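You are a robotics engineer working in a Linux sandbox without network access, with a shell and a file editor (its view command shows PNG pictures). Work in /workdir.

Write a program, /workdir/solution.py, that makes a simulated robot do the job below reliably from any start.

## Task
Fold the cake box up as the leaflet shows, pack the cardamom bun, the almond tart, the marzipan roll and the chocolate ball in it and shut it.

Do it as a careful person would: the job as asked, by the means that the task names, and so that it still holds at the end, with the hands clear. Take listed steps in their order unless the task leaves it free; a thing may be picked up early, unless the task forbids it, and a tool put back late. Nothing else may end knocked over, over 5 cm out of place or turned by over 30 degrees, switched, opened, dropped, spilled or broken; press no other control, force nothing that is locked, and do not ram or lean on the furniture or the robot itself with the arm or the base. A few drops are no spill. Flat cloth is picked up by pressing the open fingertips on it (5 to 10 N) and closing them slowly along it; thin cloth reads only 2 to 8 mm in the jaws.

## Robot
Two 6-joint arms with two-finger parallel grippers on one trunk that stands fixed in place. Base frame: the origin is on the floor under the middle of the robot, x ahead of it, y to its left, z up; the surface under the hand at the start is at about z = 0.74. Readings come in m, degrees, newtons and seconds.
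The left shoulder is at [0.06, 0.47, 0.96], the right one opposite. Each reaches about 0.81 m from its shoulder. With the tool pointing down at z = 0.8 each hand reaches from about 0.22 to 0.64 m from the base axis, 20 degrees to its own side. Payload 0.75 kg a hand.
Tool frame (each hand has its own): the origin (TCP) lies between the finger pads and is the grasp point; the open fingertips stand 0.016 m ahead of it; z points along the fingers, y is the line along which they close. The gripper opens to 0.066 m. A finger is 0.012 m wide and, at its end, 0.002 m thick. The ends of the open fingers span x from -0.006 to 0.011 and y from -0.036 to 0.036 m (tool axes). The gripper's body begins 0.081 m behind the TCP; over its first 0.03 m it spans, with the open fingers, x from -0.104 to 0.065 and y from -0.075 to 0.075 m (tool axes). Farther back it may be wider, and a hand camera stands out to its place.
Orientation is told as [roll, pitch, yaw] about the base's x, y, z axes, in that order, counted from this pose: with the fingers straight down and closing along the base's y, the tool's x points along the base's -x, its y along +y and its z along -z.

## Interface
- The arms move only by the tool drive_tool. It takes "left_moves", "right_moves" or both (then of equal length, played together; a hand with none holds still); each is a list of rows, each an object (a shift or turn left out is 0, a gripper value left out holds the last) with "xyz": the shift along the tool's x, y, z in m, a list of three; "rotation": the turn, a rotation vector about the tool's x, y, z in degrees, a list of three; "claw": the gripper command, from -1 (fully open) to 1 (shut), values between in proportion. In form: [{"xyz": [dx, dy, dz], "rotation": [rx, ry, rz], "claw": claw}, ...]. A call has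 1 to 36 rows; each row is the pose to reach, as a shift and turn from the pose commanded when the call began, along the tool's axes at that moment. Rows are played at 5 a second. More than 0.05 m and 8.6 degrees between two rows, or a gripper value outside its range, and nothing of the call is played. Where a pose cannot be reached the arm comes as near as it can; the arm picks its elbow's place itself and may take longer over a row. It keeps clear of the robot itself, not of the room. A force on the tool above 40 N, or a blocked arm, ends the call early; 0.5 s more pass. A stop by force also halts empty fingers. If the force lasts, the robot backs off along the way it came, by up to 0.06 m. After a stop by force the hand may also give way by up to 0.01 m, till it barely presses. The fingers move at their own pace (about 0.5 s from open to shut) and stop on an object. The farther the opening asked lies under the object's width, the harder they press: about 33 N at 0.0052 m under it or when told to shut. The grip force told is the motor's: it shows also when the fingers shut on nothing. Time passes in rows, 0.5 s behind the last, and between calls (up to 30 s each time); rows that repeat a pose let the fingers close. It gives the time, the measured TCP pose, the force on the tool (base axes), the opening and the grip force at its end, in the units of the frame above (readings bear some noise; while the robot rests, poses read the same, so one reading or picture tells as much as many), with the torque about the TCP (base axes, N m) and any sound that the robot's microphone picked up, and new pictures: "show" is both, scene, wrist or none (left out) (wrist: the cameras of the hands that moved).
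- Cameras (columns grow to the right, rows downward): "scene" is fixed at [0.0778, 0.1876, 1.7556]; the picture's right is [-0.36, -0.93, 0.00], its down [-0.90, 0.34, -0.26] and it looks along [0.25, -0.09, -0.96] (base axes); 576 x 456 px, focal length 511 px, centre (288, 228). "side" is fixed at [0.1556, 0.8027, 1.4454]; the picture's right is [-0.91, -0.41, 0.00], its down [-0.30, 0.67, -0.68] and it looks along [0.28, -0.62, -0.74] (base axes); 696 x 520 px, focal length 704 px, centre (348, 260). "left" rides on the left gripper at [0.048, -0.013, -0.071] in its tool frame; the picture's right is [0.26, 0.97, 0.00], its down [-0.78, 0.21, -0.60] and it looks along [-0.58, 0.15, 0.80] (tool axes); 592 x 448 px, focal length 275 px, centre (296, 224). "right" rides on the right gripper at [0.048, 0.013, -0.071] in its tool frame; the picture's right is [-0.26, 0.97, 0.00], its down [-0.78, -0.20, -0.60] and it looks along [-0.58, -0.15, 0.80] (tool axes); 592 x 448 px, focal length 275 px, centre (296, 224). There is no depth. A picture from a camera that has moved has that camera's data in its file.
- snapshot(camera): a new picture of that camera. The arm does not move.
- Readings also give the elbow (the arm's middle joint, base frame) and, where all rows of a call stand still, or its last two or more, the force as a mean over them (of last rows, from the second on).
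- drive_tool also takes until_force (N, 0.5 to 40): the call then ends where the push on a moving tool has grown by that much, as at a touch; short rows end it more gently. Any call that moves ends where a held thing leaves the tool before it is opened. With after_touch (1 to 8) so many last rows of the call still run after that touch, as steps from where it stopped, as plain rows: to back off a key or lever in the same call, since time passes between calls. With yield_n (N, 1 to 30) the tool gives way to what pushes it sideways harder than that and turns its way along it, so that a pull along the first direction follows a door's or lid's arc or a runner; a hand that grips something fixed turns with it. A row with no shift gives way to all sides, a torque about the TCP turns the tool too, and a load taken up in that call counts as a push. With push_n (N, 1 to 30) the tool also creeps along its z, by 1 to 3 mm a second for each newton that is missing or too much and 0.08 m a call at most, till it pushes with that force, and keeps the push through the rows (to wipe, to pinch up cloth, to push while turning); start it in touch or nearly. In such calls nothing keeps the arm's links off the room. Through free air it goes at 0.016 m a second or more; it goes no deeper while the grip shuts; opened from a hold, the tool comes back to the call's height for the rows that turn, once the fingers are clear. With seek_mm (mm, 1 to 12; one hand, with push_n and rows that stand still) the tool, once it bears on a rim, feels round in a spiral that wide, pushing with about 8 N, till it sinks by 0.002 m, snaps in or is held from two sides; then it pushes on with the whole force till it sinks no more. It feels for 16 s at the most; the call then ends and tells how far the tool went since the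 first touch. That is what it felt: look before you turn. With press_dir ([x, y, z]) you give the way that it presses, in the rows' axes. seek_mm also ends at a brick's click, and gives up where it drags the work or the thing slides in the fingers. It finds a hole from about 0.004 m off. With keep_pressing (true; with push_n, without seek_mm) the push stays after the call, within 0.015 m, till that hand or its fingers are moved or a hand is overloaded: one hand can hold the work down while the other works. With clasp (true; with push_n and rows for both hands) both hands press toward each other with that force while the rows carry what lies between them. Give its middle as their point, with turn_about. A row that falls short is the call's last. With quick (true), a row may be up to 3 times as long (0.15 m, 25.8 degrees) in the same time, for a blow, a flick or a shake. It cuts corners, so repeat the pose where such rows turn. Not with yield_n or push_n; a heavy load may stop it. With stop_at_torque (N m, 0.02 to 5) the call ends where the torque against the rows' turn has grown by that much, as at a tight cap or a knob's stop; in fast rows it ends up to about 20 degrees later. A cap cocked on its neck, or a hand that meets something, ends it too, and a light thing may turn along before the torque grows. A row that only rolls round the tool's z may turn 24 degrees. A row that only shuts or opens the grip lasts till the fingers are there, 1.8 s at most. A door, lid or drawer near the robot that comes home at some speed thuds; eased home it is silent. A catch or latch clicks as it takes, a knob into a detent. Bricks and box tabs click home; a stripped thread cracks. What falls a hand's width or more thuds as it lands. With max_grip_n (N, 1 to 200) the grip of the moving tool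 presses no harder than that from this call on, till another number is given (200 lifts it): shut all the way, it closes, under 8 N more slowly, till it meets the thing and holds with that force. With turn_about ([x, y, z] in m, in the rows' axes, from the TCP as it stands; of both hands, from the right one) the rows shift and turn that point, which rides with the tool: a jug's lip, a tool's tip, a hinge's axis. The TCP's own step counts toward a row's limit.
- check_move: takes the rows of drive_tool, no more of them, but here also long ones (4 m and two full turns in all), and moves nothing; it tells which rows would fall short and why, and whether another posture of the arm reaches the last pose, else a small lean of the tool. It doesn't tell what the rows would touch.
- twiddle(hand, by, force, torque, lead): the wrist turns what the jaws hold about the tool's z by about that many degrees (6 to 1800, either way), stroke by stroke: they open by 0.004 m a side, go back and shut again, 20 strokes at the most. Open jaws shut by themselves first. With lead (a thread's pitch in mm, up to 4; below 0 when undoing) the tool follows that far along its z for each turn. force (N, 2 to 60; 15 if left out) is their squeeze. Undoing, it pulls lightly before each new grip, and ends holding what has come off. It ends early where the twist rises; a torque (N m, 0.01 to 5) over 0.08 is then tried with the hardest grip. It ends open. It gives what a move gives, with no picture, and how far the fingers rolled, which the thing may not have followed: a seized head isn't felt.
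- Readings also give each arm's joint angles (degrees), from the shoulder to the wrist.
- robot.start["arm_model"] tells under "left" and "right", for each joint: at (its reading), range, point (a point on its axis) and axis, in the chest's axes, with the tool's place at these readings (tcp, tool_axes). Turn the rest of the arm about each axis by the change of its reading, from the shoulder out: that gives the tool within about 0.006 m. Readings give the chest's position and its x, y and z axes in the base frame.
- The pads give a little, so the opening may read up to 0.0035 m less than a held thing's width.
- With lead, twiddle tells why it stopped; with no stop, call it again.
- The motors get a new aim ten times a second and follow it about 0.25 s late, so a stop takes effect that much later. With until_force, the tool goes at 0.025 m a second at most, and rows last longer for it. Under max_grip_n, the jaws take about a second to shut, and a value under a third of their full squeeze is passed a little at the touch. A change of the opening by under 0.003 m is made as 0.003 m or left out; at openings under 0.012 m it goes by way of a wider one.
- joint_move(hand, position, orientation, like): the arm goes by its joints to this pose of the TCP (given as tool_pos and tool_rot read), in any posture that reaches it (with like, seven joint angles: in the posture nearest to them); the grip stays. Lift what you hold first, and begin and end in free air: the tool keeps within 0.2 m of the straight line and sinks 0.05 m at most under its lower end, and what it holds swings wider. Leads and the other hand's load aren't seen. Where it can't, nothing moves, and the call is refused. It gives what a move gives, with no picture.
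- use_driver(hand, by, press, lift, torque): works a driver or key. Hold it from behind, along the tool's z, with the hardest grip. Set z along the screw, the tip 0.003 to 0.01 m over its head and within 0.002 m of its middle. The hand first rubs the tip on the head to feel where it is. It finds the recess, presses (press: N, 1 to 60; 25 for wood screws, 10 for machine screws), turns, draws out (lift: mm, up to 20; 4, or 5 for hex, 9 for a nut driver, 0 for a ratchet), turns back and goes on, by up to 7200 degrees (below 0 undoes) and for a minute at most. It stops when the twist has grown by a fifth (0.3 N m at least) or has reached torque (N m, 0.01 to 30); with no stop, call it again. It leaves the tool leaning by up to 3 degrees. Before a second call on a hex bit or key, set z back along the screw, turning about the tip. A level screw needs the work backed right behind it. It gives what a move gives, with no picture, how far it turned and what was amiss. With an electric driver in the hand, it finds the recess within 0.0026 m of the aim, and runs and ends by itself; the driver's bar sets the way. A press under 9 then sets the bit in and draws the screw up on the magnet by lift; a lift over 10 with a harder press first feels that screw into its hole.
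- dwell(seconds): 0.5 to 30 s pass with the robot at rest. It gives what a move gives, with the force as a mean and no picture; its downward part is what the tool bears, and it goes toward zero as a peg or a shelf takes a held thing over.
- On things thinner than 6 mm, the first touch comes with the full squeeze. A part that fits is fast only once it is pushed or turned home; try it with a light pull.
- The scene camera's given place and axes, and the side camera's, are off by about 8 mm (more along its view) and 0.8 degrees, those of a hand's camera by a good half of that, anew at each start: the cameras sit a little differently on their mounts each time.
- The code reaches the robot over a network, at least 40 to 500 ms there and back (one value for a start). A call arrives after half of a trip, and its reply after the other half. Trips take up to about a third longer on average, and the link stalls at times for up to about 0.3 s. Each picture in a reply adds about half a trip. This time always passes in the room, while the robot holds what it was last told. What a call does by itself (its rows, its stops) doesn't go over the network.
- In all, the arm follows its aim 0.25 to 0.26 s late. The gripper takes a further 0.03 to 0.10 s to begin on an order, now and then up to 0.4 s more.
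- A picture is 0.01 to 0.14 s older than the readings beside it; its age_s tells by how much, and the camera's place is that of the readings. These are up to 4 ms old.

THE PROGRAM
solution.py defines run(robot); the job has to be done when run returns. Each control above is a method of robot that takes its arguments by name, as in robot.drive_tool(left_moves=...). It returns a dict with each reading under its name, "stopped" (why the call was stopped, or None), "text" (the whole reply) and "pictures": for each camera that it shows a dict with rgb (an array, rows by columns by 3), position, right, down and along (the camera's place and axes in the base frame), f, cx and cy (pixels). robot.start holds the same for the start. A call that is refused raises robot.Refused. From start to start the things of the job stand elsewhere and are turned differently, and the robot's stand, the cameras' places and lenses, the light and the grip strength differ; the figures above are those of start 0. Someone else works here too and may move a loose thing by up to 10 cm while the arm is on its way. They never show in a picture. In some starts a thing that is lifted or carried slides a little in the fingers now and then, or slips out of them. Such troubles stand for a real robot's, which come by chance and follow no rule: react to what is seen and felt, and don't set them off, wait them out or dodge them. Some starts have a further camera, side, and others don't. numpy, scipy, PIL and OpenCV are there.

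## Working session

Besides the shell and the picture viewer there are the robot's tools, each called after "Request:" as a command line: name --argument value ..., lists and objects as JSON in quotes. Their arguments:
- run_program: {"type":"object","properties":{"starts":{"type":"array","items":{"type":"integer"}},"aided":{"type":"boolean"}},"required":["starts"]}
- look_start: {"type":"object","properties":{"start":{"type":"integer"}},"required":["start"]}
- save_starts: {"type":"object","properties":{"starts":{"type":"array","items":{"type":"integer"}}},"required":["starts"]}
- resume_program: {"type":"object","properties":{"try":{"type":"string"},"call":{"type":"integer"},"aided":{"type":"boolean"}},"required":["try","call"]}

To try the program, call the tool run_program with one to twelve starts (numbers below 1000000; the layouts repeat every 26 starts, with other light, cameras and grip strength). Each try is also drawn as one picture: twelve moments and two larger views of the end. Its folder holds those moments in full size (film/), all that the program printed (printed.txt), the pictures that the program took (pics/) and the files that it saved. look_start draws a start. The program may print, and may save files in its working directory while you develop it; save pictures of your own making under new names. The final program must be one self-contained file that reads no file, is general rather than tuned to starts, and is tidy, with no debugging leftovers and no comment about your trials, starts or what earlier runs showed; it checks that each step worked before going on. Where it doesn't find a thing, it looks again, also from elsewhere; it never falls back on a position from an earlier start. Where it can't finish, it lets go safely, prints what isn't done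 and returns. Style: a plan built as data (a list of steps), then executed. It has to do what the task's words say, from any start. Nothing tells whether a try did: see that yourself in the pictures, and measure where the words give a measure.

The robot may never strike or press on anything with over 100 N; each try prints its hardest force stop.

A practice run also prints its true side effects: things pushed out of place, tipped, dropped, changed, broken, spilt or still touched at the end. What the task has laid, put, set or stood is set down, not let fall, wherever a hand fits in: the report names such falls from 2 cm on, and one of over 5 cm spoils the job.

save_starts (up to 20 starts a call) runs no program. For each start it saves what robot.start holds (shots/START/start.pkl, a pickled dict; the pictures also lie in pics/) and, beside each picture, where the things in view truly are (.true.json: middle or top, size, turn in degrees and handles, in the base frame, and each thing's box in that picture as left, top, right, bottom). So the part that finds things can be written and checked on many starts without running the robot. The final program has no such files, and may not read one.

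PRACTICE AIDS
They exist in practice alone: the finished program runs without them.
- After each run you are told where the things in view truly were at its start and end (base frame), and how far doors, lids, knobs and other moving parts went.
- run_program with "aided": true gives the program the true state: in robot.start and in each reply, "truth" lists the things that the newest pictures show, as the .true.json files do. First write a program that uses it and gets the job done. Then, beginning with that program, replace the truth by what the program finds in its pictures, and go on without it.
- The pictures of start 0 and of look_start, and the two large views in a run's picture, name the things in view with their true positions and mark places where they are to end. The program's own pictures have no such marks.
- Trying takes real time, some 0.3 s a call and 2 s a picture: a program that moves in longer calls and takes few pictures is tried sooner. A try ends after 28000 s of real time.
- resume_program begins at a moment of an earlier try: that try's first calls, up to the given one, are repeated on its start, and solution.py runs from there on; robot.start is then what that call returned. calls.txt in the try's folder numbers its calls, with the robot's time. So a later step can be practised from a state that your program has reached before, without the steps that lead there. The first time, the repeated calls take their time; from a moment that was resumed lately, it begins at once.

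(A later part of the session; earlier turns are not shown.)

```bash
cd /workdir && cat fin/d_find.py fin/e_job.py
```

```text
# ---------------------------------------------------------------------------------- calibration

# A calibration is the hand camera's shift and turn on its mount, the joints' offsets and their sag.
CALIBRATION_SPREAD = np.r_[[0.0005] * 3, [0.003] * 3, 0.02, 0.02, 0.02, 0.03, 0.04, 0.06,
                           1e-6, 0.001, 0.001, 0.006, 0.006, 1e-6]


def mount(hand, calibration):
    """The hand camera's place and axes in the tool's frame."""
    s = 1 if hand == 'left' else -1
    axes = unit([[0.256 * s, 0.9667, 0], [-0.7755, 0.2054 * s, -0.597], [-0.5771, 0.1528 * s, 0.8023]]).T
    return [0.04815, -0.01266 * s, -0.07075] + calibration[:3], turn(np.degrees(calibration[3:6])) @ axes


def camera_pose(hand, calibration, q):
    place, axes = forward(hand, q + joint_errors(calibration, q))
    offset, view = mount(hand, calibration)
    return place + axes @ offset, axes @ view


def fit_mount(hand, pictures):
    """How the hand camera sits on its mount, from the outline of the open fingers in its pictures."""
    edges = (((8.14, 35.12, 16), (7.35, 14.7, -35), np.linspace(0.12, 1, 14)),
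             ((8.14, 33, 16), (-9.8, 0, 0), np.linspace(0.2, 0.8, 5)),
             ((-1.66, 33, 16), (-12.25, 3.5, -35), np.linspace(0.12, 1, 14)))
    points, tangents, insides = np.array([
        np.multiply([start + np.multiply(along, share), along, (2, 36, 2)], [1, side, 1]) / 1000
        for side in (1, -1) for start, along, shares in edges for share in shares]).transpose(1, 0, 2)
    greys = [cv2.GaussianBlur(picture.rgb.astype('f4').mean(2), (0, 0), 0.6) for picture in pictures]
    x, spread, camera = np.zeros(6), np.array([0.004, 0.003, 0.006, 0.007, 0.007, 0.007]), pictures[0]
    for reach in (24, 10, 4, 2):
        pixels, normals = edge_pixels(camera, points, tangents, *mount(hand, x))
        normals *= np.sign(((pixels - camera.project(insides, *mount(hand, x))) * normals).sum(1))[:, None]
        steps = np.arange(-reach - 1, reach + 1.01, 0.5)
        tones = np.nan_to_num(np.concatenate([across(grey, pixels, normals, steps) for grey in greys]))
        slope = tones[:, 2:] - tones[:, :-2]
        best = (slope * (tones[:, :-2] < 130)).argmax(1)
        offsets = peak_middles(slope, best, steps[1:-1]).reshape(len(greys), -1)
        found = (slope[np.arange(len(slope)), best] > 15).reshape(len(greys), -1)

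        def misfit(y):
            moved = ((camera.project(points, *mount(hand, y)) - pixels) * normals).sum(1)
            return np.r_[0.5 * y / spread, (moved - offsets)[found]]
        x = least_squares(misfit, x, loss='soft_l1', f_scale=0.5, x_scale=spread).x
    return x


def fit_arms(pictures, state):
    """Calibrations of both arms and the flat blank's state from hand pictures of it; also how many fit."""
    parts = {'left': slice(0, 18), 'right': slice(18, 36)}
    prior = np.r_[np.zeros(36), state[:3]]
    for hand, part in parts.items():
        prior[part][:6] = fit_mount(hand, [picture for picture in pictures if picture.camera == hand])
    x, spread = prior.copy(), np.r_[CALIBRATION_SPREAD, CALIBRATION_SPREAD, 12, 12, 1.5]

    def misfit(y):
        back = turn([0, 0, state[2] - y[38]])
        rows = [(y - prior) / spread]
        for picture, pivot, (place, axes, weights) in sights:
            eye, view = camera_pose(picture.camera, y[parts[picture.camera]], picture.q)
            eye, off = [*state[:2] / 1000, 0] + back @ (eye - [*y[36:38] / 1000, 0]), back @ view @ axes.T
            rows.append(weights @ np.r_[eye - pivot - off @ (place - pivot), np.radians(turn_of(off))])
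        return np.concatenate(rows)

    for doubt in ((0.012, 0.045), (0.005, 0.02), (0.002, 0.008)):
        state, sights = np.r_[x[36:], state[3:]], []
        for picture in pictures:
            picture.place, picture.axes = camera_pose(picture.camera, x[parts[picture.camera]], picture.q)
            pivot = picture.place + 0.1 * picture.axes[:, 2]
            *sight, match = locate_camera(picture, state, pivot, doubt)
            sights += [(picture, pivot, sight)] * int(match > 0.6)
        x = least_squares(misfit, x, loss='cauchy', f_scale=2, x_scale=spread, max_nfev=15).x
    for picture in pictures:
        picture.place, picture.axes = camera_pose(picture.camera, x[parts[picture.camera]], picture.q)
    errors = np.abs(misfit(x)[len(x):]).reshape(-1, 6).max(1, initial=0)
    good = [picture.camera for (picture, _, _), error in zip(sights, errors) if error < 4]
    return {hand: x[part] for hand, part in parts.items()}, np.r_[x[36:], state[3:]], min(map(good.count, parts))


# ------------------------------------------------------------------------ finding things on the table

CELL = 0.004
GRID = np.stack(np.meshgrid(np.arange(0.0, 0.8, CELL), np.arange(-0.52, 0.8, CELL), indexing='ij'), -1)


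def cells(points):
    """Columns and rows of world points in GRID."""
    return (points[..., 1::-1] - GRID[0, 0, ::-1]) / CELL


def silhouette(state, eye):
    """The cells of the table that the box hides from an eye."""
    mask = np.zeros(GRID.shape[:2], 'u1')
    for corners in panel_corners(state):
        corners = eye + (corners - eye) * (eye[2] - TABLE) / (eye[2] - corners[:, 2:])
        cv2.fillPoly(mask, [np.round(cells(corners) * 16).astype('i4')], 1, shift=4)
    return mask


def find_box(picture, state):
    """Look for the box, folded as in state, all over the table in a picture from above; None if it isn't there."""
    bright = picture.rgb.max(2) > 0.5 * np.percentile(picture.rgb.max(2), 97)
    card = np.pad(np.nan_to_num(picture.top_view(np.where(picture.wood, -1, bright & ~picture.robot), GRID)), 50)
    square, trials = np.ones((11, 11), 'u1'), []
    for yaw in np.arange(-60, 61, 2):
        trial = np.r_[380, 140, yaw, state[3:]]
        mask = silhouette(trial, picture.place)
        rims = 2.0 * mask - cv2.dilate(mask, square) - cv2.erode(mask, square)
        scores = cv2.matchTemplate(card, np.float32(rims + 0.1 * mask)[10:-10, 70:-50], cv2.TM_CCORR)[:105]
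        trial[:2] += 1000 * CELL * (np.array(np.unravel_index(scores.argmax(), scores.shape)) - [60, 120])
        trials.append((scores.max(), trial))
    peaks = [trial for i, trial in enumerate(trials) if trial[0] >= max(t[0] for t in trials[max(i - 3, 0):i + 4])]
    found = [(locate_camera(picture, trial, np.r_[trial[:2] / 1000, TABLE], (0.006, 0.01))[-1], trial)
             for _, trial in sorted(peaks, key=lambda peak: -peak[0])[:4]]
    match, trial = max(found, key=lambda pair: pair[0])
    return trial if match > 0.35 else None


def free_room(pictures, state):
    """For each cell of the table, how far (mm) it is from things other than the box; below 0 inside them."""
    wood, seen = np.zeros(GRID.shape[:2]), np.zeros(GRID.shape[:2])
    for picture in pictures:
        view = picture.top_view(np.where(picture.robot, np.nan, picture.wood), GRID)
        near = np.linalg.norm(GRID - picture.place[:2], axis=2) < 3 * (picture.place[2] - TABLE)
        wood, seen = wood + near * (view > 0.5), seen + near * np.isfinite(view)
    blank = cv2.dilate(silhouette(state, np.array([0.4, 0.2, 9])), np.ones((5, 5), 'u1'))
    taken = np.uint8((wood < 0.3 * seen) & (blank == 0) & (GRID[..., 0] > 0.24))
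    taken = cv2.morphologyEx(taken, cv2.MORPH_OPEN, np.ones((4, 4), 'u1'))
    taken = cv2.morphologyEx(taken, cv2.MORPH_CLOSE, np.ones((13, 13), 'u1'))
    outside, inside = (cv2.distanceTransform(mask, cv2.DIST_L2, 5) for mask in (1 - taken, taken))
    return 1000 * CELL * np.minimum(outside - inside, 100)


# Colours as green over red and blue over red, with how far each may stray.
TINTS = {'orange': ((0.655, 0.43), (0.07, 0.16)), 'cocoa': ((0.775, 0.635), (0.04, 0.04)),
         'green': ((1.25, 0.67), (0.13, 0.12)), 'chocolate': ((0.85, 0.77), (0.06, 0.08)),
         'golden': ((0.80, 0.54), (0.11, 0.2)), 'white': ((1.0, 0.97), (0.09, 0.15))}

# A cake is drawn in layers, each a colour and level rings (half length, half width, height) round
# which it is stretched. girth is the height of its widest part; slot is its place in the box with
# the heading along which the jaws close there.
Cake = namedtuple('Cake', 'layers corners girth slot')
CAKES = {
    'cardamom bun': Cake([('orange', [(24, 24, 1), (27, 27, 7), (27, 27, 12), (24, 24, 19), (15, 15, 25)])],
                         1, 11, (22, 32, 151)),
    'almond tart': Cake([('golden', [(24, 16, 0), (31.5, 22.5, 21)]), ('white', [(27.5, 18.5, 23)])],
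                        1, 16, (-22, -15, 174)),
    'marzipan roll': Cake([('chocolate', [(34, 6, 1), (34, 13, 11), (34, 7, 22)]),
                           ('green', [(18, 6, 1), (18, 13, 11), (18, 7, 22)])], 0.2, 11, (50, -14, 155)),
    'chocolate ball': Cake([('cocoa', [(10, 10, 2), (16, 16, 8), (17.5, 17.5, 14), (15, 15, 22), (8, 8, 28)])],
                           1, 14, (-46, 38, 205))}
Sighting = namedtuple('Sighting', 'match place yaw')


def half_sizes(cake):
    return np.max(cake.layers[0][1], 0)[:2]


def draw_cake(cake, yaw, eye, cell, size):
    """A top view of a cake's layers (1, 2) and of a band round them (-1), from an eye so many mm from its foot."""
    circle = polar(np.arange(0, 360, 15)).T
    circle, labels = np.sign(circle) * np.abs(circle) ** cake.corners, np.zeros((size, size), 'u1')
    for i, (_, rings) in enumerate(cake.layers, 1):
        points = np.vstack([np.c_[circle * ring[:2], np.full(len(circle), ring[2])] for ring in rings])
        points = points @ turn([0, 0, yaw]).T
        points = eye + (points - eye) * (eye[2] - cake.girth) / (eye[2] - points[:, 2:])
        corners = np.round((points[:, 1::-1] / cell + size // 2) * 16).astype('i4')
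        cv2.fillConvexPoly(labels, cv2.convexHull(corners), i, shift=4)
    wider = cv2.dilate(labels, cv2.getStructuringElement(cv2.MORPH_ELLIPSE, (2 * round(6 / cell) + 1,) * 2))
    return np.where(labels > 0, labels, -1 * (wider > 0))


def likeness(view, colour):
    tint, leeway = TINTS[colour]
    off = np.linalg.norm(((view[..., 1:] + 2) / (view[..., :1] + 2) - tint) / leeway, axis=2)
    return np.nan_to_num(np.clip(2 - off, 0, 1)).astype('f4')


def find_cake(picture, cake, near, reach):
    """The best sighting of a cake whose foot is within reach (mm) of near."""
    def share(image, mask):
        return np.maximum(cv2.matchTemplate(image, np.float32(mask / max(mask.sum(), 1)), cv2.TM_CCORR), 0)

    for cell, reach in ((2.0, reach), (1.0, 6)):
        margin, count = round(60 / cell), round(reach / cell)
        steps = np.arange(-margin - count, margin + count + 1) * cell / 1000
        grid = near[:2] + np.stack(np.meshgrid(steps, steps, indexing='ij'), -1)
        view = picture.top_view(picture.image, grid, near[2] + cake.girth / 1000)
        layers = [likeness(view, colour) for colour, _ in cake.layers]
        ground = np.maximum(layers[0], 0.5 * likeness(view, 'golden'))
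        offsets, sightings = np.moveaxis(np.indices((2 * margin + 1,) * 2) - margin, 0, -1), []
        for yaw in np.arange(0, 180, 5 * cell) if np.ptp(half_sizes(cake)) else [0]:
            labels = draw_cake(cake, yaw, 1000 * (picture.place - near), cell, 2 * margin + 1)
            quarter = 2 * (offsets @ polar(yaw) > 0) + (offsets @ polar(yaw + 90) > 0)
            scores = np.prod([share(layers[0], (labels == 1) & (quarter == i)) for i in range(4)], 0) ** 0.25
            scores *= 1 - 0.7 * share(ground, labels < 0)
            if len(layers) > 1:
                scores *= share(layers[1], labels == 2) ** 0.7
            shift = (np.array(np.unravel_index(scores.argmax(), scores.shape)) - count) * cell / 1000
            sightings.append(Sighting(float(scores.max()), near + [*shift, 0], yaw))
        best = max(sightings, key=lambda sighting: sighting.match)
        near = best.place
    return best


# ------------------------------------------------------------------------ looking and getting about

PARKING = {'left': Aim(np.array([0.30, 0.42, 0.98]), DOWNWARD, JAWS),
           'right': Aim(np.array([0.30, -0.35, 0.98]), DOWNWARD, JAWS)}


class Job:
    """The robot, with what it knows of the box and of the room on the table."""

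    def __init__(self, robot):
        self.rig = Rig(robot)
        self.arms, self.box, self.room = self.rig.arms, np.zeros(3 + len(CREASES)), None
        self.packed, self.tray = {}, None

    def angle(self, name):
        return self.box[SLOT[name]]

    def expect(self, angles):
        for name, angle in angles.items():
            self.box[SLOT[name]] = angle

    def vector(self, x, y, z=0):
        return turn([0, 0, self.box[2]]) @ [x, y, z]

    def at(self, x, y, z):
        return np.r_[self.box[:2] / 1000, TABLE] + self.vector(x, y, z) / 1000

    def local(self, place):
        return 1000 * (place - self.at(0, 0, 0)) @ turn([0, 0, self.box[2]])

    def aim(self, place, toward, lean, spin, claw=None):
        """An Aim told in the box's frame."""
        return Aim(self.at(*place), leaning(toward + self.box[2], lean, spin + self.box[2]), claw)

    def move(self, hand, aims, **how):
        return self.rig.move({hand: aims}, **how)

    def travel(self, hand, aim):
        """Bring a hand to an aim through free air, over whatever part of the box is in the way."""
        start, outline = self.arms[hand].aim, edge_places(panel_poses(self.box[None]))[0]
        line = np.linspace(start.place[:2], aim.place[:2], 12)
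        near = np.linalg.norm(outline[:, None, :2] - line, axis=2).min(1) < 0.07
        height = outline[near, 2].max(initial=TABLE + 0.045) + 0.022
        first, last = (raised(end, max(0, height - end.place[2])) for end in (start, aim))
        way = [first] * int(height > start.place[2]) + self.rig.arc(hand, first, last) + [aim]
        if not self.move(hand, way, speed=40, swing=7.5, hold=1, free=True, grip=200):
            raise Failed(f'the {hand} hand met something on its way')

    def park(self, *hands):
        for hand in hands:
            if np.linalg.norm(self.arms[hand].aim.place - PARKING[hand].place) > 0.01:
                self.travel(hand, PARKING[hand])

    def lift(self, hand, height=0.08):
        """Take the force off a hand and raise it."""
        aim = self.arms[hand].aim
        self.move(hand, [raised(aim, 0), raised(aim, height)], hold=1)

    def let_go(self):
        """Free both hands from whatever they hold or bear on."""
        for hand, arm in self.arms.items():
            aim = raised(arm.aim, 0)._replace(claw=min(JAWS, arm.width + 14))
            if aim.place[2] < TABLE + 0.075 or arm.squeeze > 2:
                back = aim._replace(place=aim.place - 0.025 * aim.axes[:, 2])
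                for way in ([aim, aim, back, raised(back, 0.07)], [aim, aim, raised(aim, 0.08)]):
                    with suppress(Unreachable):
                        self.move(hand, way, speed=15, hold=1, grip=200)
                        break

    def find(self):
        """Find the box anywhere on the table: with the scene camera, or else from a hand held high."""
        self.park('left', 'right')
        state = find_box(self.rig.picture('scene'), self.box)
        for y in (0.2, 0.05, 0.3):
            if state is None:
                self.travel('left', Aim(np.array([0.32, y, 1.02]), leaning(180, 10, 90), JAWS))
                state = find_box(self.rig.picture('left'), self.box)
        if state is None:
            raise Failed('the box is nowhere to be seen')
        self.box = state

    def fit(self, pictures, free=()):
        """Fit the box to pictures, allowing for more change where a little doesn't do; True if it fits."""
        bent = [{name: (-3, 186 if name == 'inner wall' else 102) for name in chain} for chain in CHAINS
                if max(abs(self.angle(name)) for name in chain) > 5 and not any(chain[0] in group for group in free)]
        fits = []
        for groups, shift, spin in ((free, 10, 5), (free, 30, 14), ([*free, *bent], 10, 5)):
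            fits.append(fit_box(pictures, self.box, groups, shift, spin))
            if fits[-1].match > 0.72:
                break
        best = max(fits, key=lambda fit: fit.match)
        if best.match > 0.5:
            self.box = best.state
        return best.match > 0.5

    def look(self, view, free=(), earlier=()):
        """Measure the box from a view of the left hand. free: the creases that may have moved."""
        if not self.arms['right'].aim.force.any():
            self.park('right')
        for _ in range(3):
            with suppress(Unreachable):
                self.travel('left', view())
            if self.fit([self.rig.picture('left'), *earlier, self.rig.picture('scene')], free):
                return
            if self.arms['right'].drive.aim.force.any():
                self.lift('right')
            self.find()
            earlier = ()
        raise Failed('the box does not look as it should')

    def survey(self, free=()):
        self.look(lambda: self.aim((0, -20, 130), 0, 0, 0, JAWS), free)

    def glance(self, hand):
        """Check from just above that the box is still where it was, and true up its place."""
        fit = fit_box([self.rig.picture(hand)], self.box, shift=5, spin=2.5)
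        if fit.match > 0.6:
            self.box[:3] = fit.state[:3]
            return
        scene = self.rig.picture('scene')
        if bare_share(scene, self.box) > 0.05 or np.abs(fit_box([scene], self.box).state - self.box)[:3].max() > 6:
            raise Moved('the box has been moved')

    def land(self, hand, target, height=0.07):
        """Set a hand down gently at target(), an Aim on the box."""
        self.travel(hand, raised(target(), height))
        self.glance(hand)
        self.move(hand, [raised(target(), 0.01)], hold=1, free=True)
        self.move(hand, [target()], speed=4)

    def hold_down(self, hand, place, toward, lean, spin, force):
        """Keep the box where it is with the shut fingertips of one hand."""
        def pose(_=None):
            return self.aim(place, toward, lean, spin, 0)
        self.land(hand, pose, 0.08)
        bearing = Bearing(self.rig, hand, force, pose)
        bearing.build(None)
        return bearing


# Each crease's middle, the heading toward its panel's free edge, and how far that is.
HINGES = {'right side': ((91.4, 0), 0, 53.5), 'left side': ((-91.4, 0), 180, 53.5),
          'right wing': ((86.3, 200), 0, 46.1), 'left wing': ((-86.3, 200), 180, 46.1),
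          'flap': ((0, 273), 90, 45.3), 'inner wall': ((0, -136.4), -90, 51.6),
          'front wall': ((0, -76.5), -90, 61), 'back wall': ((0, 76.6), 90, 196)}


class Hinge:
    """A crease seen from its end: places and forces are (out, up), out being toward the free edge."""

    def __init__(self, job, name, shift=(0, 0), spin=None, slant=False):
        middle, self.outward, self.length = HINGES[name]
        self.job, self.name, self.middle, self.slant = job, name, np.add(middle, shift), slant
        self.spin = self.outward % 180 if spin is None else spin
        self.outer = 1 if cos(self.outward - self.spin) > 0 else -1

    def aim(self, place, lean, claw=None, force=(0, 0), finger=0):
        """The fingers lean outward; finger is how far outward of their middle the placed point lies."""
        out = polar(self.outward)
        aim = self.job.aim((*self.middle + out * place[0], place[1]), self.outward, lean, self.spin, claw)
        axes = aim.axes @ turn([0, self.slant * self.outer * max(-7, lean / 4), 0])
        return Aim(aim.place, axes, claw, self.job.vector(*out * force[0], force[1]), self.outer * finger)

    def view(self):
        return self.aim((-85, 120), 22, JAWS)


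# Fingertip places and tool directions (toward, lean, spin) from which each hand looks at the flat blank.
CALIBRATION_VIEWS = {
    'left': [((30, 150, 130), 0, 0, 0), ((40, 60, 110), -90, 30, 30), ((40, -60, 100), -60, 20, 90),
             ((0, 60, 110), 180, 25, 90), ((-40, 120, 130), 180, 15, 170), ((20, 200, 130), 90, 15, 140)],
    'right': [((40, -150, 130), 90, 20, 90), ((40, -60, 100), 70, 40, 130), ((0, -70, 110), 110, 35, 180),
              ((0, -100, 90), 90, 35, 60), ((-20, -170, 110), 90, 5, 170), ((-30, -160, 120), 120, 20, 0)]}


def calibrate(job):
    """Find the flat blank and use it as a target to learn where hands and cameras truly are."""
    job.rig.scene_pose = None
    job.find()
    state, before, pictures = job.box.copy(), job.rig.picture('scene'), []
    for hand, views in CALIBRATION_VIEWS.items():
        job.box[:3] = np.clip(state[:3], (330, 100, -10), (400, 200 if hand == 'left' else 150, 10))
        for view in views:
            with suppress(Unreachable):
                job.travel(hand, job.aim(*view, JAWS))
                pictures.append(job.rig.picture(hand))
        job.park(hand)
    calibrations, job.box, count = fit_arms(pictures, state)
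    scene, pivot = job.rig.picture('scene'), job.at(0, 0, 0)
    first, last = (locate_camera(picture, job.box, pivot, (0.015, 0.014)) for picture in (before, scene))
    corners = np.array([job.at(90, -130, 0), job.at(90, 130, 0)])
    drift = np.abs(scene.project(corners, *first[:2]) - scene.project(corners, *last[:2])).max()
    if count < 4 or min(first[-1], last[-1]) < 0.35 and max(first[-1], last[-1]) > 0.5 or drift > 2.5:
        raise Failed('the pictures of the blank do not agree')
    for hand, calibration in calibrations.items():
        job.arms[hand].calibrate(calibration)
    job.rig.scene_pose = scene.place, scene.axes = last[:2]
    job.room = free_room([scene, *pictures], job.box)


# ---------------------------------------------------------------------------------- moving the box

# Where the box has to lie for some work: the best pose (x, y, yaw), the bounds within which the
# work can be done, and places on the table (box frame) that the hand needs for it.
Spot = namedtuple('Spot', 'home low high needs', defaults=((),))


def cramped(job, spot, poses):
    """For each pose of the box, how much (mm) it lacks of a safe distance from the leaflet and the tray."""
    outline = job.local(edge_places(panel_poses(job.box[None]))[0, ::3])
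    x, y = np.vstack([outline[outline[:, 2] < 60, :2], np.reshape(spot.needs, (-1, 2))]).T
    c, s = cos(poses[:, 2:]), sin(poses[:, 2:])
    places = poses[:, None, :2] + np.dstack([c * x - s * y, s * x + c * y])
    return np.maximum(15 - np.nan_to_num(sample(job.room, cells(places / 1000)), nan=99).min(1), 0)


def clear_pose(job, spot):
    """The pose well within a spot's bounds that keeps the box best clear of other things."""
    steps = np.linspace(np.add(spot.low, (9, 9, 4)), np.subtract(spot.high, (9, 9, 4)), 9).T
    poses = np.vstack([spot.home, np.stack(np.meshgrid(*steps), -1).reshape(-1, 3)])
    return poses[np.argmin(6 * cramped(job, spot, poses) + np.abs(poses - spot.home) @ [1, 1, 3])]


def drag(job, goal):
    """Slide the flat blank to a pose with a fingertip of each hand on it."""
    start = job.box.copy()

    def pin(place, lean, share):
        job.box[:3] = start[:3] + (goal - start[:3]) * share
        aim = job.aim((*place, 3), 90 - job.box[2], lean, 90, 0)
        job.box[:3] = start[:3]
        return aim

    def choose(hand, places, leans):
        for place, lean in product(places, leans):
            ends = [pin(place, lean, share) for share in (0, 1)]
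            if min(end.place[0] for end in ends) > 0.275 and job.arms[hand].reaches(*ends, raised(ends[1], 0.08)):
                return place, lean
        raise Failed(f'the {hand} hand cannot get at the blank')

    pins = {'left': choose('left', [(0, 200), (70, 200), (70, 105), (70, 50), (120, 100), (120, 30)], [0]),
            'right': choose('right', [(0, -160), (70, -160)], [8, 15, 22, 29, 36])}
    holds = {hand: job.hold_down(hand, (*place, 3), 90 - job.box[2], lean, 90, 15)
             for hand, (place, lean) in pins.items()}
    start = job.box.copy()
    for hand, hold in holds.items():
        hold.pose = partial(pin, *pins[hand])
        hold.pull = 3 * unit(hold.pose(1).place - hold.pose(0).place)
    for shares in np.minimum(ramp(0, 1.5, 24), 1).reshape(6, 4):
        moved = job.rig.move({hand: hold.aims(shares) for hand, hold in holds.items()}, speed=30)
        lags = [(hold.pose(shares[-1]).place - hold.arm.tips()[0]) * [1000, 1000, 0] for hold in holds.values()]
        for hold, lag in zip(holds.values(), lags):
            hold.trim(moved)
            hold.pull = np.clip(hold.pull + 0.2 * lag, -7, 7)
        if shares[-1] == 1 and np.abs(lags).max() < 5:
            break
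    job.box[:3] = goal
    job.lift('left')
    job.lift('right')
    job.park('right')


def carry(job, goal, side='right'):
    """Take a standing side between the fingers, which sets it upright, and move the box by it."""
    hinge = Hinge(job, f'{side} side', spin=0)

    def astride():
        return hinge.aim((45 / np.tan(np.radians(job.angle(hinge.name))), 22), 0, 40)

    job.park('right')
    job.travel('left', raised(astride(), 0.06))
    job.glance('left')
    job.move('left', [astride()], speed=15, hold=1, free=True)
    job.move('left', [astride()._replace(claw=0)], hold=4, grip=20)
    job.box[:3] = goal
    job.move('left', [hinge.aim((0, 23), 0)], speed=15, swing=4, hold=1)
    opened = hinge.aim((0, 23), 0, 40)
    job.move('left', [opened, opened, raised(opened, 0.06)], speed=15, hold=1, grip=200)
    names = [hinge.name] + [f'{side} front ear'] * int(job.angle('front wall') > 20)
    job.look(hinge.view, [{name: (job.angle(name) - 6, job.angle(name) + 18)} for name in names])


def place(job, spot):
    """Bring the box to a spot, unless it is there."""
    for _ in range(3):
        pose, goal = job.box[:3], clear_pose(job, spot)
        now, best = cramped(job, spot, np.array([pose, goal]))
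        if (pose >= spot.low).all() and (pose <= spot.high).all() and now < best + 10:
            return
        if job.angle('right side') > 48:
            carry(job, goal)
        else:
            drag(job, goal)
            job.survey()
```

```bash
cd /workdir && cat fin/f_fold.py
```

```text
# ------------------------------------------------------------------------------ breaking the creases

def seat(job, hinge, force, setback, lean=0, width=JAWS):
    """Press the left hand's inner fingertip on the card behind a crease. Rows are (lean, width, claw)."""
    def pose(row):
        lean, width, claw = row
        return hinge.aim((-setback, 3 + 2 * sin(lean)), lean, claw, finger=-width / 2)

    job.land('left', lambda: pose((lean, width, width)))
    bearing = Bearing(job.rig, 'left', force, pose)
    bearing.build((lean, width, None))
    return bearing


def unseat(job, hinge, bearing, lean, also=()):
    """Open, stand the hand up, lift it and see what angle the crease has kept."""
    widths = ramp(bearing.arm.width, JAWS, max(2, int(lean / 7) + 1))
    bearing.asked *= 0.55
    rows = [(lean, widths[0], widths[0]), *zip(ramp(lean, 0, len(widths)), widths, widths)]
    bearing.go(rows, chunk=30, grip=200)
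    job.lift('left')
    span = (max(-3, job.angle(hinge.name) - 15), min(108, job.angle(hinge.name) + 48))
    job.look(hinge.view, [{hinge.name: span}, *also], [job.rig.picture('left')])


def pinch_up(job, hinge, squeeze, top):
    """First lift of a flat panel: one tip on the table behind its edge, one on the card; squeeze and lean."""
    arm, span, lean = job.arms['left'], hinge.length + 4, -1.3
    width = min(JAWS, span + 5)
    bearing = seat(job, hinge, 24, 4, lean, width)
    unloaded = arm.torque @ arm.tips()[1][:, 0]
    for _ in range(12):
        axes = arm.tips()[1]
        drop = -axes[2, 1] * hinge.outer * width
        if drop > 2.9 or drop > 1.9 and abs(arm.torque @ axes[:, 0] - unloaded) > 0.35:
            break
        lean -= np.clip(0.6 * (2.2 - drop), 0.25, 0.7)
        bearing.go([(lean, width, None)], hold=1, gain=0.3)
    bearing.go([(lean, w, span - 10) for w in np.linspace(width, span, 3)], hold=6, grip=squeeze)
    for goal in ramp(lean, top, 6):
        if arm.width < span - 8 or arm.width < span - 6 and arm.squeeze < 2:
            break
        bearing.go([(a, arm.width, None) for a in ramp(lean, goal, 6 if lean < 10 else 3)], chunk=9)
        lean = goal
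    unseat(job, hinge, bearing, max(lean, 1))


def lever_up(job, hinge, most=None):
    """Bend a panel that is off the table further: catch its edge on the outer finger and lean, to most at most."""
    arm, length, rest, top = job.arms['left'], hinge.length, job.angle(hinge.name), 45
    setback = min(22, 61 - length * cos(rest), 0.6 * rest)
    bearing = seat(job, hinge, 20, setback)
    least = 0 if most is None else setback * cos(top) + length * cos(most - top) - 3
    bearing.go([(0, w, least) for w in ramp(JAWS, setback + length * cos(rest), 3)], hold=6, grip=6)
    edge = np.sqrt(length ** 2 - min(length, abs(arm.width - setback + 1)) ** 2)

    def width(lean):
        return setback * cos(lean) + np.sqrt(max(4, length ** 2 - (edge + setback * sin(lean)) ** 2))

    for start, end in zip(np.linspace(0, top, 7), ramp(0, top, 6)):
        excess = arm.width - width(start)
        bearing.go([(lean, max(3, width(lean) + excess), None) for lean in ramp(start, end, 3)])
    bearing.go([(top, arm.width, None)], hold=5)
    unseat(job, hinge, bearing, top)


def fold_over(job, hinge, angle):
    """Fold a standing panel far over toward the inner finger, so that it springs back to upright."""
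    setback, top = min(42, 60 - hinge.length * cos(job.angle(hinge.name))), 42
    bearing = seat(job, hinge, 18, setback)
    width = (setback - 1) * sin(angle) / sin(angle - top)
    bearing.go([(lean, JAWS, None) for lean in ramp(0, top, 10)], chunk=2)
    bearing.go([(top, w, w) for w in ramp(JAWS, width, 12)], hold=3, grip=20)
    job.rig.dwell(6)
    bearing.asked *= 0.8
    bearing.go([(top, w, w) for w in ramp(width, JAWS, 6)], chunk=30, grip=200)
    ears = [{hinge.name.replace('side', f'{end} ear'): (-45, 10)} for end in ('front', 'back')]
    unseat(job, hinge, bearing, top, ears if 'side' in hinge.name else ())


def bend(job, name, goal, spot, most=None):
    """Work a crease until it stays at goal by itself."""
    hinge, folds = Hinge(job, name), 0
    for stroke in range(12):
        if job.angle(name) >= goal or folds == 3:
            return
        place(job, spot)
        if job.angle(name) < 7:
            pinch_up(job, hinge, (9, 8, 11)[stroke % 3], 44 if name == 'inner wall' else 34)
        elif job.angle(name) < 58:
            lever_up(job, hinge, most)
        else:
            fold_over(job, hinge, max(140, goal + 67) + 3 * folds)
            folds += 1


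def swing_ear(job, side, end):
    """One fingertip stands on the floor while the other swings an ear far round toward it."""
    sx, sy, name = (1 if side == 'right' else -1), (1 if end == 'back' else -1), f'{side} {end} ear'
    start, bulge = max(0, job.angle(name)), max(0, 50 * cos(job.angle(f'{side} side')))

    def along(angle):
        return np.array([-sx * sin(angle), sy * cos(angle)])

    pin, angles = 44 * along(160), np.linspace(start, 155, 15)
    reaches = [np.interp(a, (start, 160), (28, 44)) * along(a) + (3 + max(0, bulge * cos(a)) / 2) * along(a - 90) - pin
               for a in angles]
    reaches.insert(0, JAWS * along(start - 80))
    spins = np.unwrap([heading(reach) for reach in reaches], period=360)
    rows = list(zip(spins, np.minimum(np.linalg.norm(reaches, axis=1), JAWS), [start, *angles]))

    def pose(row, flip):
        spin, width, angle = row
        slant, jaws = np.array([sx * np.interp(angle, (35, 90), (-7, 3)), 0]), polar(spin)
        slant += (7 - slant @ jaws) * jaws
        aim = job.aim((*pin + (sx * 91.4, sy * 73.3), 3), heading(slant), np.hypot(*slant), spin + 180 * flip, width)
        return aim._replace(offset=(flip - 0.5) * width)

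    def wrist_turn(flip):
        with suppress(Unreachable):
            return np.abs(np.unwrap([job.arms['left'].joints(pose(row, flip))[5] for row in rows])).max()
        return np.inf

    flip = min((0, 1), key=wrist_turn)
    job.land('left', lambda: pose(rows[0], flip), 0.082)
    bearing = Bearing(job.rig, 'left', 22, lambda row: pose(row, flip))
    bearing.build(rows[0])
    bearing.go(rows[1:], hold=15, speed=25)
    spin, width, _ = rows[1 + np.argmin(np.abs(angles - 83))]
    bearing.asked *= 0.7
    bearing.go(list(zip(ramp(spins[-1], spin, 6), ramp(rows[-1][1], min(JAWS, width + 12), 6), [99] * 6)), 9, speed=20)
    job.lift('left', 0.085)
    free = {f'{side} side': (66, 99), name: (-20, 100)}
    job.look(Hinge(job, f'{side} side', (0, sy * 73.3 + 30)).view, [free], [job.rig.picture('left')])


def turn_in_ear(job, side, end, goal, spot):
    for _ in range(3):
        if job.angle(f'{side} {end} ear') < goal:
            place(job, spot)
            swing_ear(job, side, end)


# ------------------------------------------------------------------------------- the front wall

SIDES = ('left', 'right')


def hold_floor(job):
    job.hold_down('left', (-20, 45, 3), -90, 27, 90, 20)


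def wedge_front(job, spot):
    """The right hand gets under the raised inner wall and lifts the front wall, while the left holds the floor."""
    place(job, spot)
    hold_floor(job)
    job.rig.clicks = 0
    hinge, edge = Hinge(job, 'front wall', slant=True), 60 + 54 * cos(job.angle('inner wall'))

    def tip(place, force=(0, 0)):
        return hinge.aim(place, -42, JAWS, force, JAWS / 2)

    def behind(angle, push=1):
        return tip(48 * polar(angle) + 2 * polar(angle - 90) + (0, 1.5), push * min(4, angle / 10) * polar(angle + 90))

    job.travel('right', tip((edge + 8, 70)))
    job.move('right', [tip((edge + 8, 14))], speed=20, hold=1, free=True)
    for aims in ([tip((edge + 6, 4)), tip((edge - 12, 4))], [tip((88, 22), (-1, 2))], [tip((66, 4), (-2, 0))],
                 [tip((57, 8), (-2, 2)), tip((49, 18), (-2, 3)), behind(30)], [behind(45), behind(60)],
                 [behind(72), behind(81)]):
        job.move('right', aims, speed=10, hold=2)
    job.rig.dwell(1.5)
    job.move('right', [behind(66, 0), behind(48, 0), tip((50, 34)), tip((95, 85))], speed=20, hold=1)
    job.lift('left', 0.09)
    job.survey([{'front wall': (-2, 70), 'inner wall': (0, 60)}, *({f'{side} side': (60, 99)} for side in SIDES)])


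def roll_front(job, spot):
    """Push the front wall upright and the inner wall over it and down, and squeeze the two together."""
    if job.angle('left side') < 86:
        place(job, Spot((360, 180, 0), (345, 90, -10), (400, 245, 10)))
        carry(job, job.box[:3].copy(), 'left')
    carry(job, clear_pose(job, spot))
    place(job, spot)
    hold_floor(job)
    hinge = Hinge(job, 'front wall', (-50, 0), 270, slant=True)

    def tip(place, lean, width, force=(0, 0), claw=None):
        return hinge.aim(place, -lean, width if claw is None else claw, force, -width / 2)

    def pushing(wall, bend, lean, width=None, force=4, gap=0):
        """The inner fingertip is on the inner wall; with no width given, the outer one is behind the front wall."""
        reach, slope = np.interp(bend, (90, 120, 155), (28, 36, 46)), wall + bend
        top = 53.2 * polar(wall)
        spot = top + 6.7 * polar(wall + min(90, 0.65 * (bend - 20))) + reach * polar(slope)
        gap += 3.5 + (52 - reach) * np.tan(np.radians(np.clip(113 - lean - slope, 0, 40)))
        spot += gap * polar(slope - 90)
        if width is None:
            jaws, out = polar(-lean), polar(wall - 90)
            width = max((top + 2 * out - spot) @ jaws, (2 - spot @ out) / (jaws @ out))
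        return tip(spot + (0, 1.5), lean, width, force * polar(min(slope + 90, wall + 185)))

    wall, bend = job.angle('front wall'), job.angle('inner wall')
    start = pushing(wall, bend, 30, 0, 0, 20)
    job.travel('right', raised(start, 0.06))
    job.move('right', [start], speed=20, hold=1, free=True)
    stages = [([pushing(wall + 5, bend + 3, 30, 0, 1), pushing(max(70, wall), bend + 12, 30, 0, 3),
                pushing(85, max(55, bend + 20), 30, 0)], None),
              ([pushing(87, max(70, bend + 22), 27, 30), pushing(88, 90, 22)], None),
              ([pushing(89, 105, 17), pushing(89, 120, 12)], 14),
              ([pushing(89, 135, 7, force=6), pushing(89, 150, 3, force=8)], None),
              ([tip((-27, 10), 0, 31, (0, -3))], None), ([tip((-22, 10), 0, 24, (0, -1), 0)], 15),
              ([tip((-16, 10), 0, 18, claw=0)], 22), ([tip((-9, 10), 0, 10, claw=0)], 200)]
    for aims, grip in stages:
        job.move('right', aims, speed=8, hold=4, grip=grip)
    squeezed = job.arms['right'].width < 20
    aim = raised(job.arms['right'].aim, 0)
    job.move('right', [aim._replace(claw=w) for w in (14, 22, 22, 22, 40)] + [raised(aim, 0.1)], hold=1, grip=200)
    job.lift('left', 0.09)
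    if squeezed:
        job.expect({'front wall': 90, 'inner wall': 180, 'left front ear': 90, 'right front ear': 90})
    else:
        job.expect({'front wall': 55, 'inner wall': 85})
    job.survey([{'front wall': (30, 100), 'inner wall': (12, 186)}])


def rolled(job):
    return job.angle('front wall') > 80 and job.angle('inner wall') > 155


def locked(job):
    return rolled(job) and job.rig.clicks >= 2


def press_ridge(job):
    """Press on top of the rolled wall until both its tabs click into the floor."""
    job.park('left')
    for x, force in ((0, 20), (-45, 23), (45, 23), (0, 26)):
        def pose(_=None):
            return job.aim((x, -73.2, 57), 90, 25, 180, 0)
        job.land('right', pose, 0.05)
        bearing = Bearing(job.rig, 'right', force, pose)
        bearing.asked = 8
        bearing.build(None)
        job.lift('right', 0.05)
        if locked(job):
            break
    job.survey([{'front wall': (40, 100), 'inner wall': (60, 186)}])


def lock_front(job, spot):
    if not rolled(job):
        roll_front(job, spot)
    if rolled(job) and not locked(job):
        place(job, spot)
        press_ridge(job)
```

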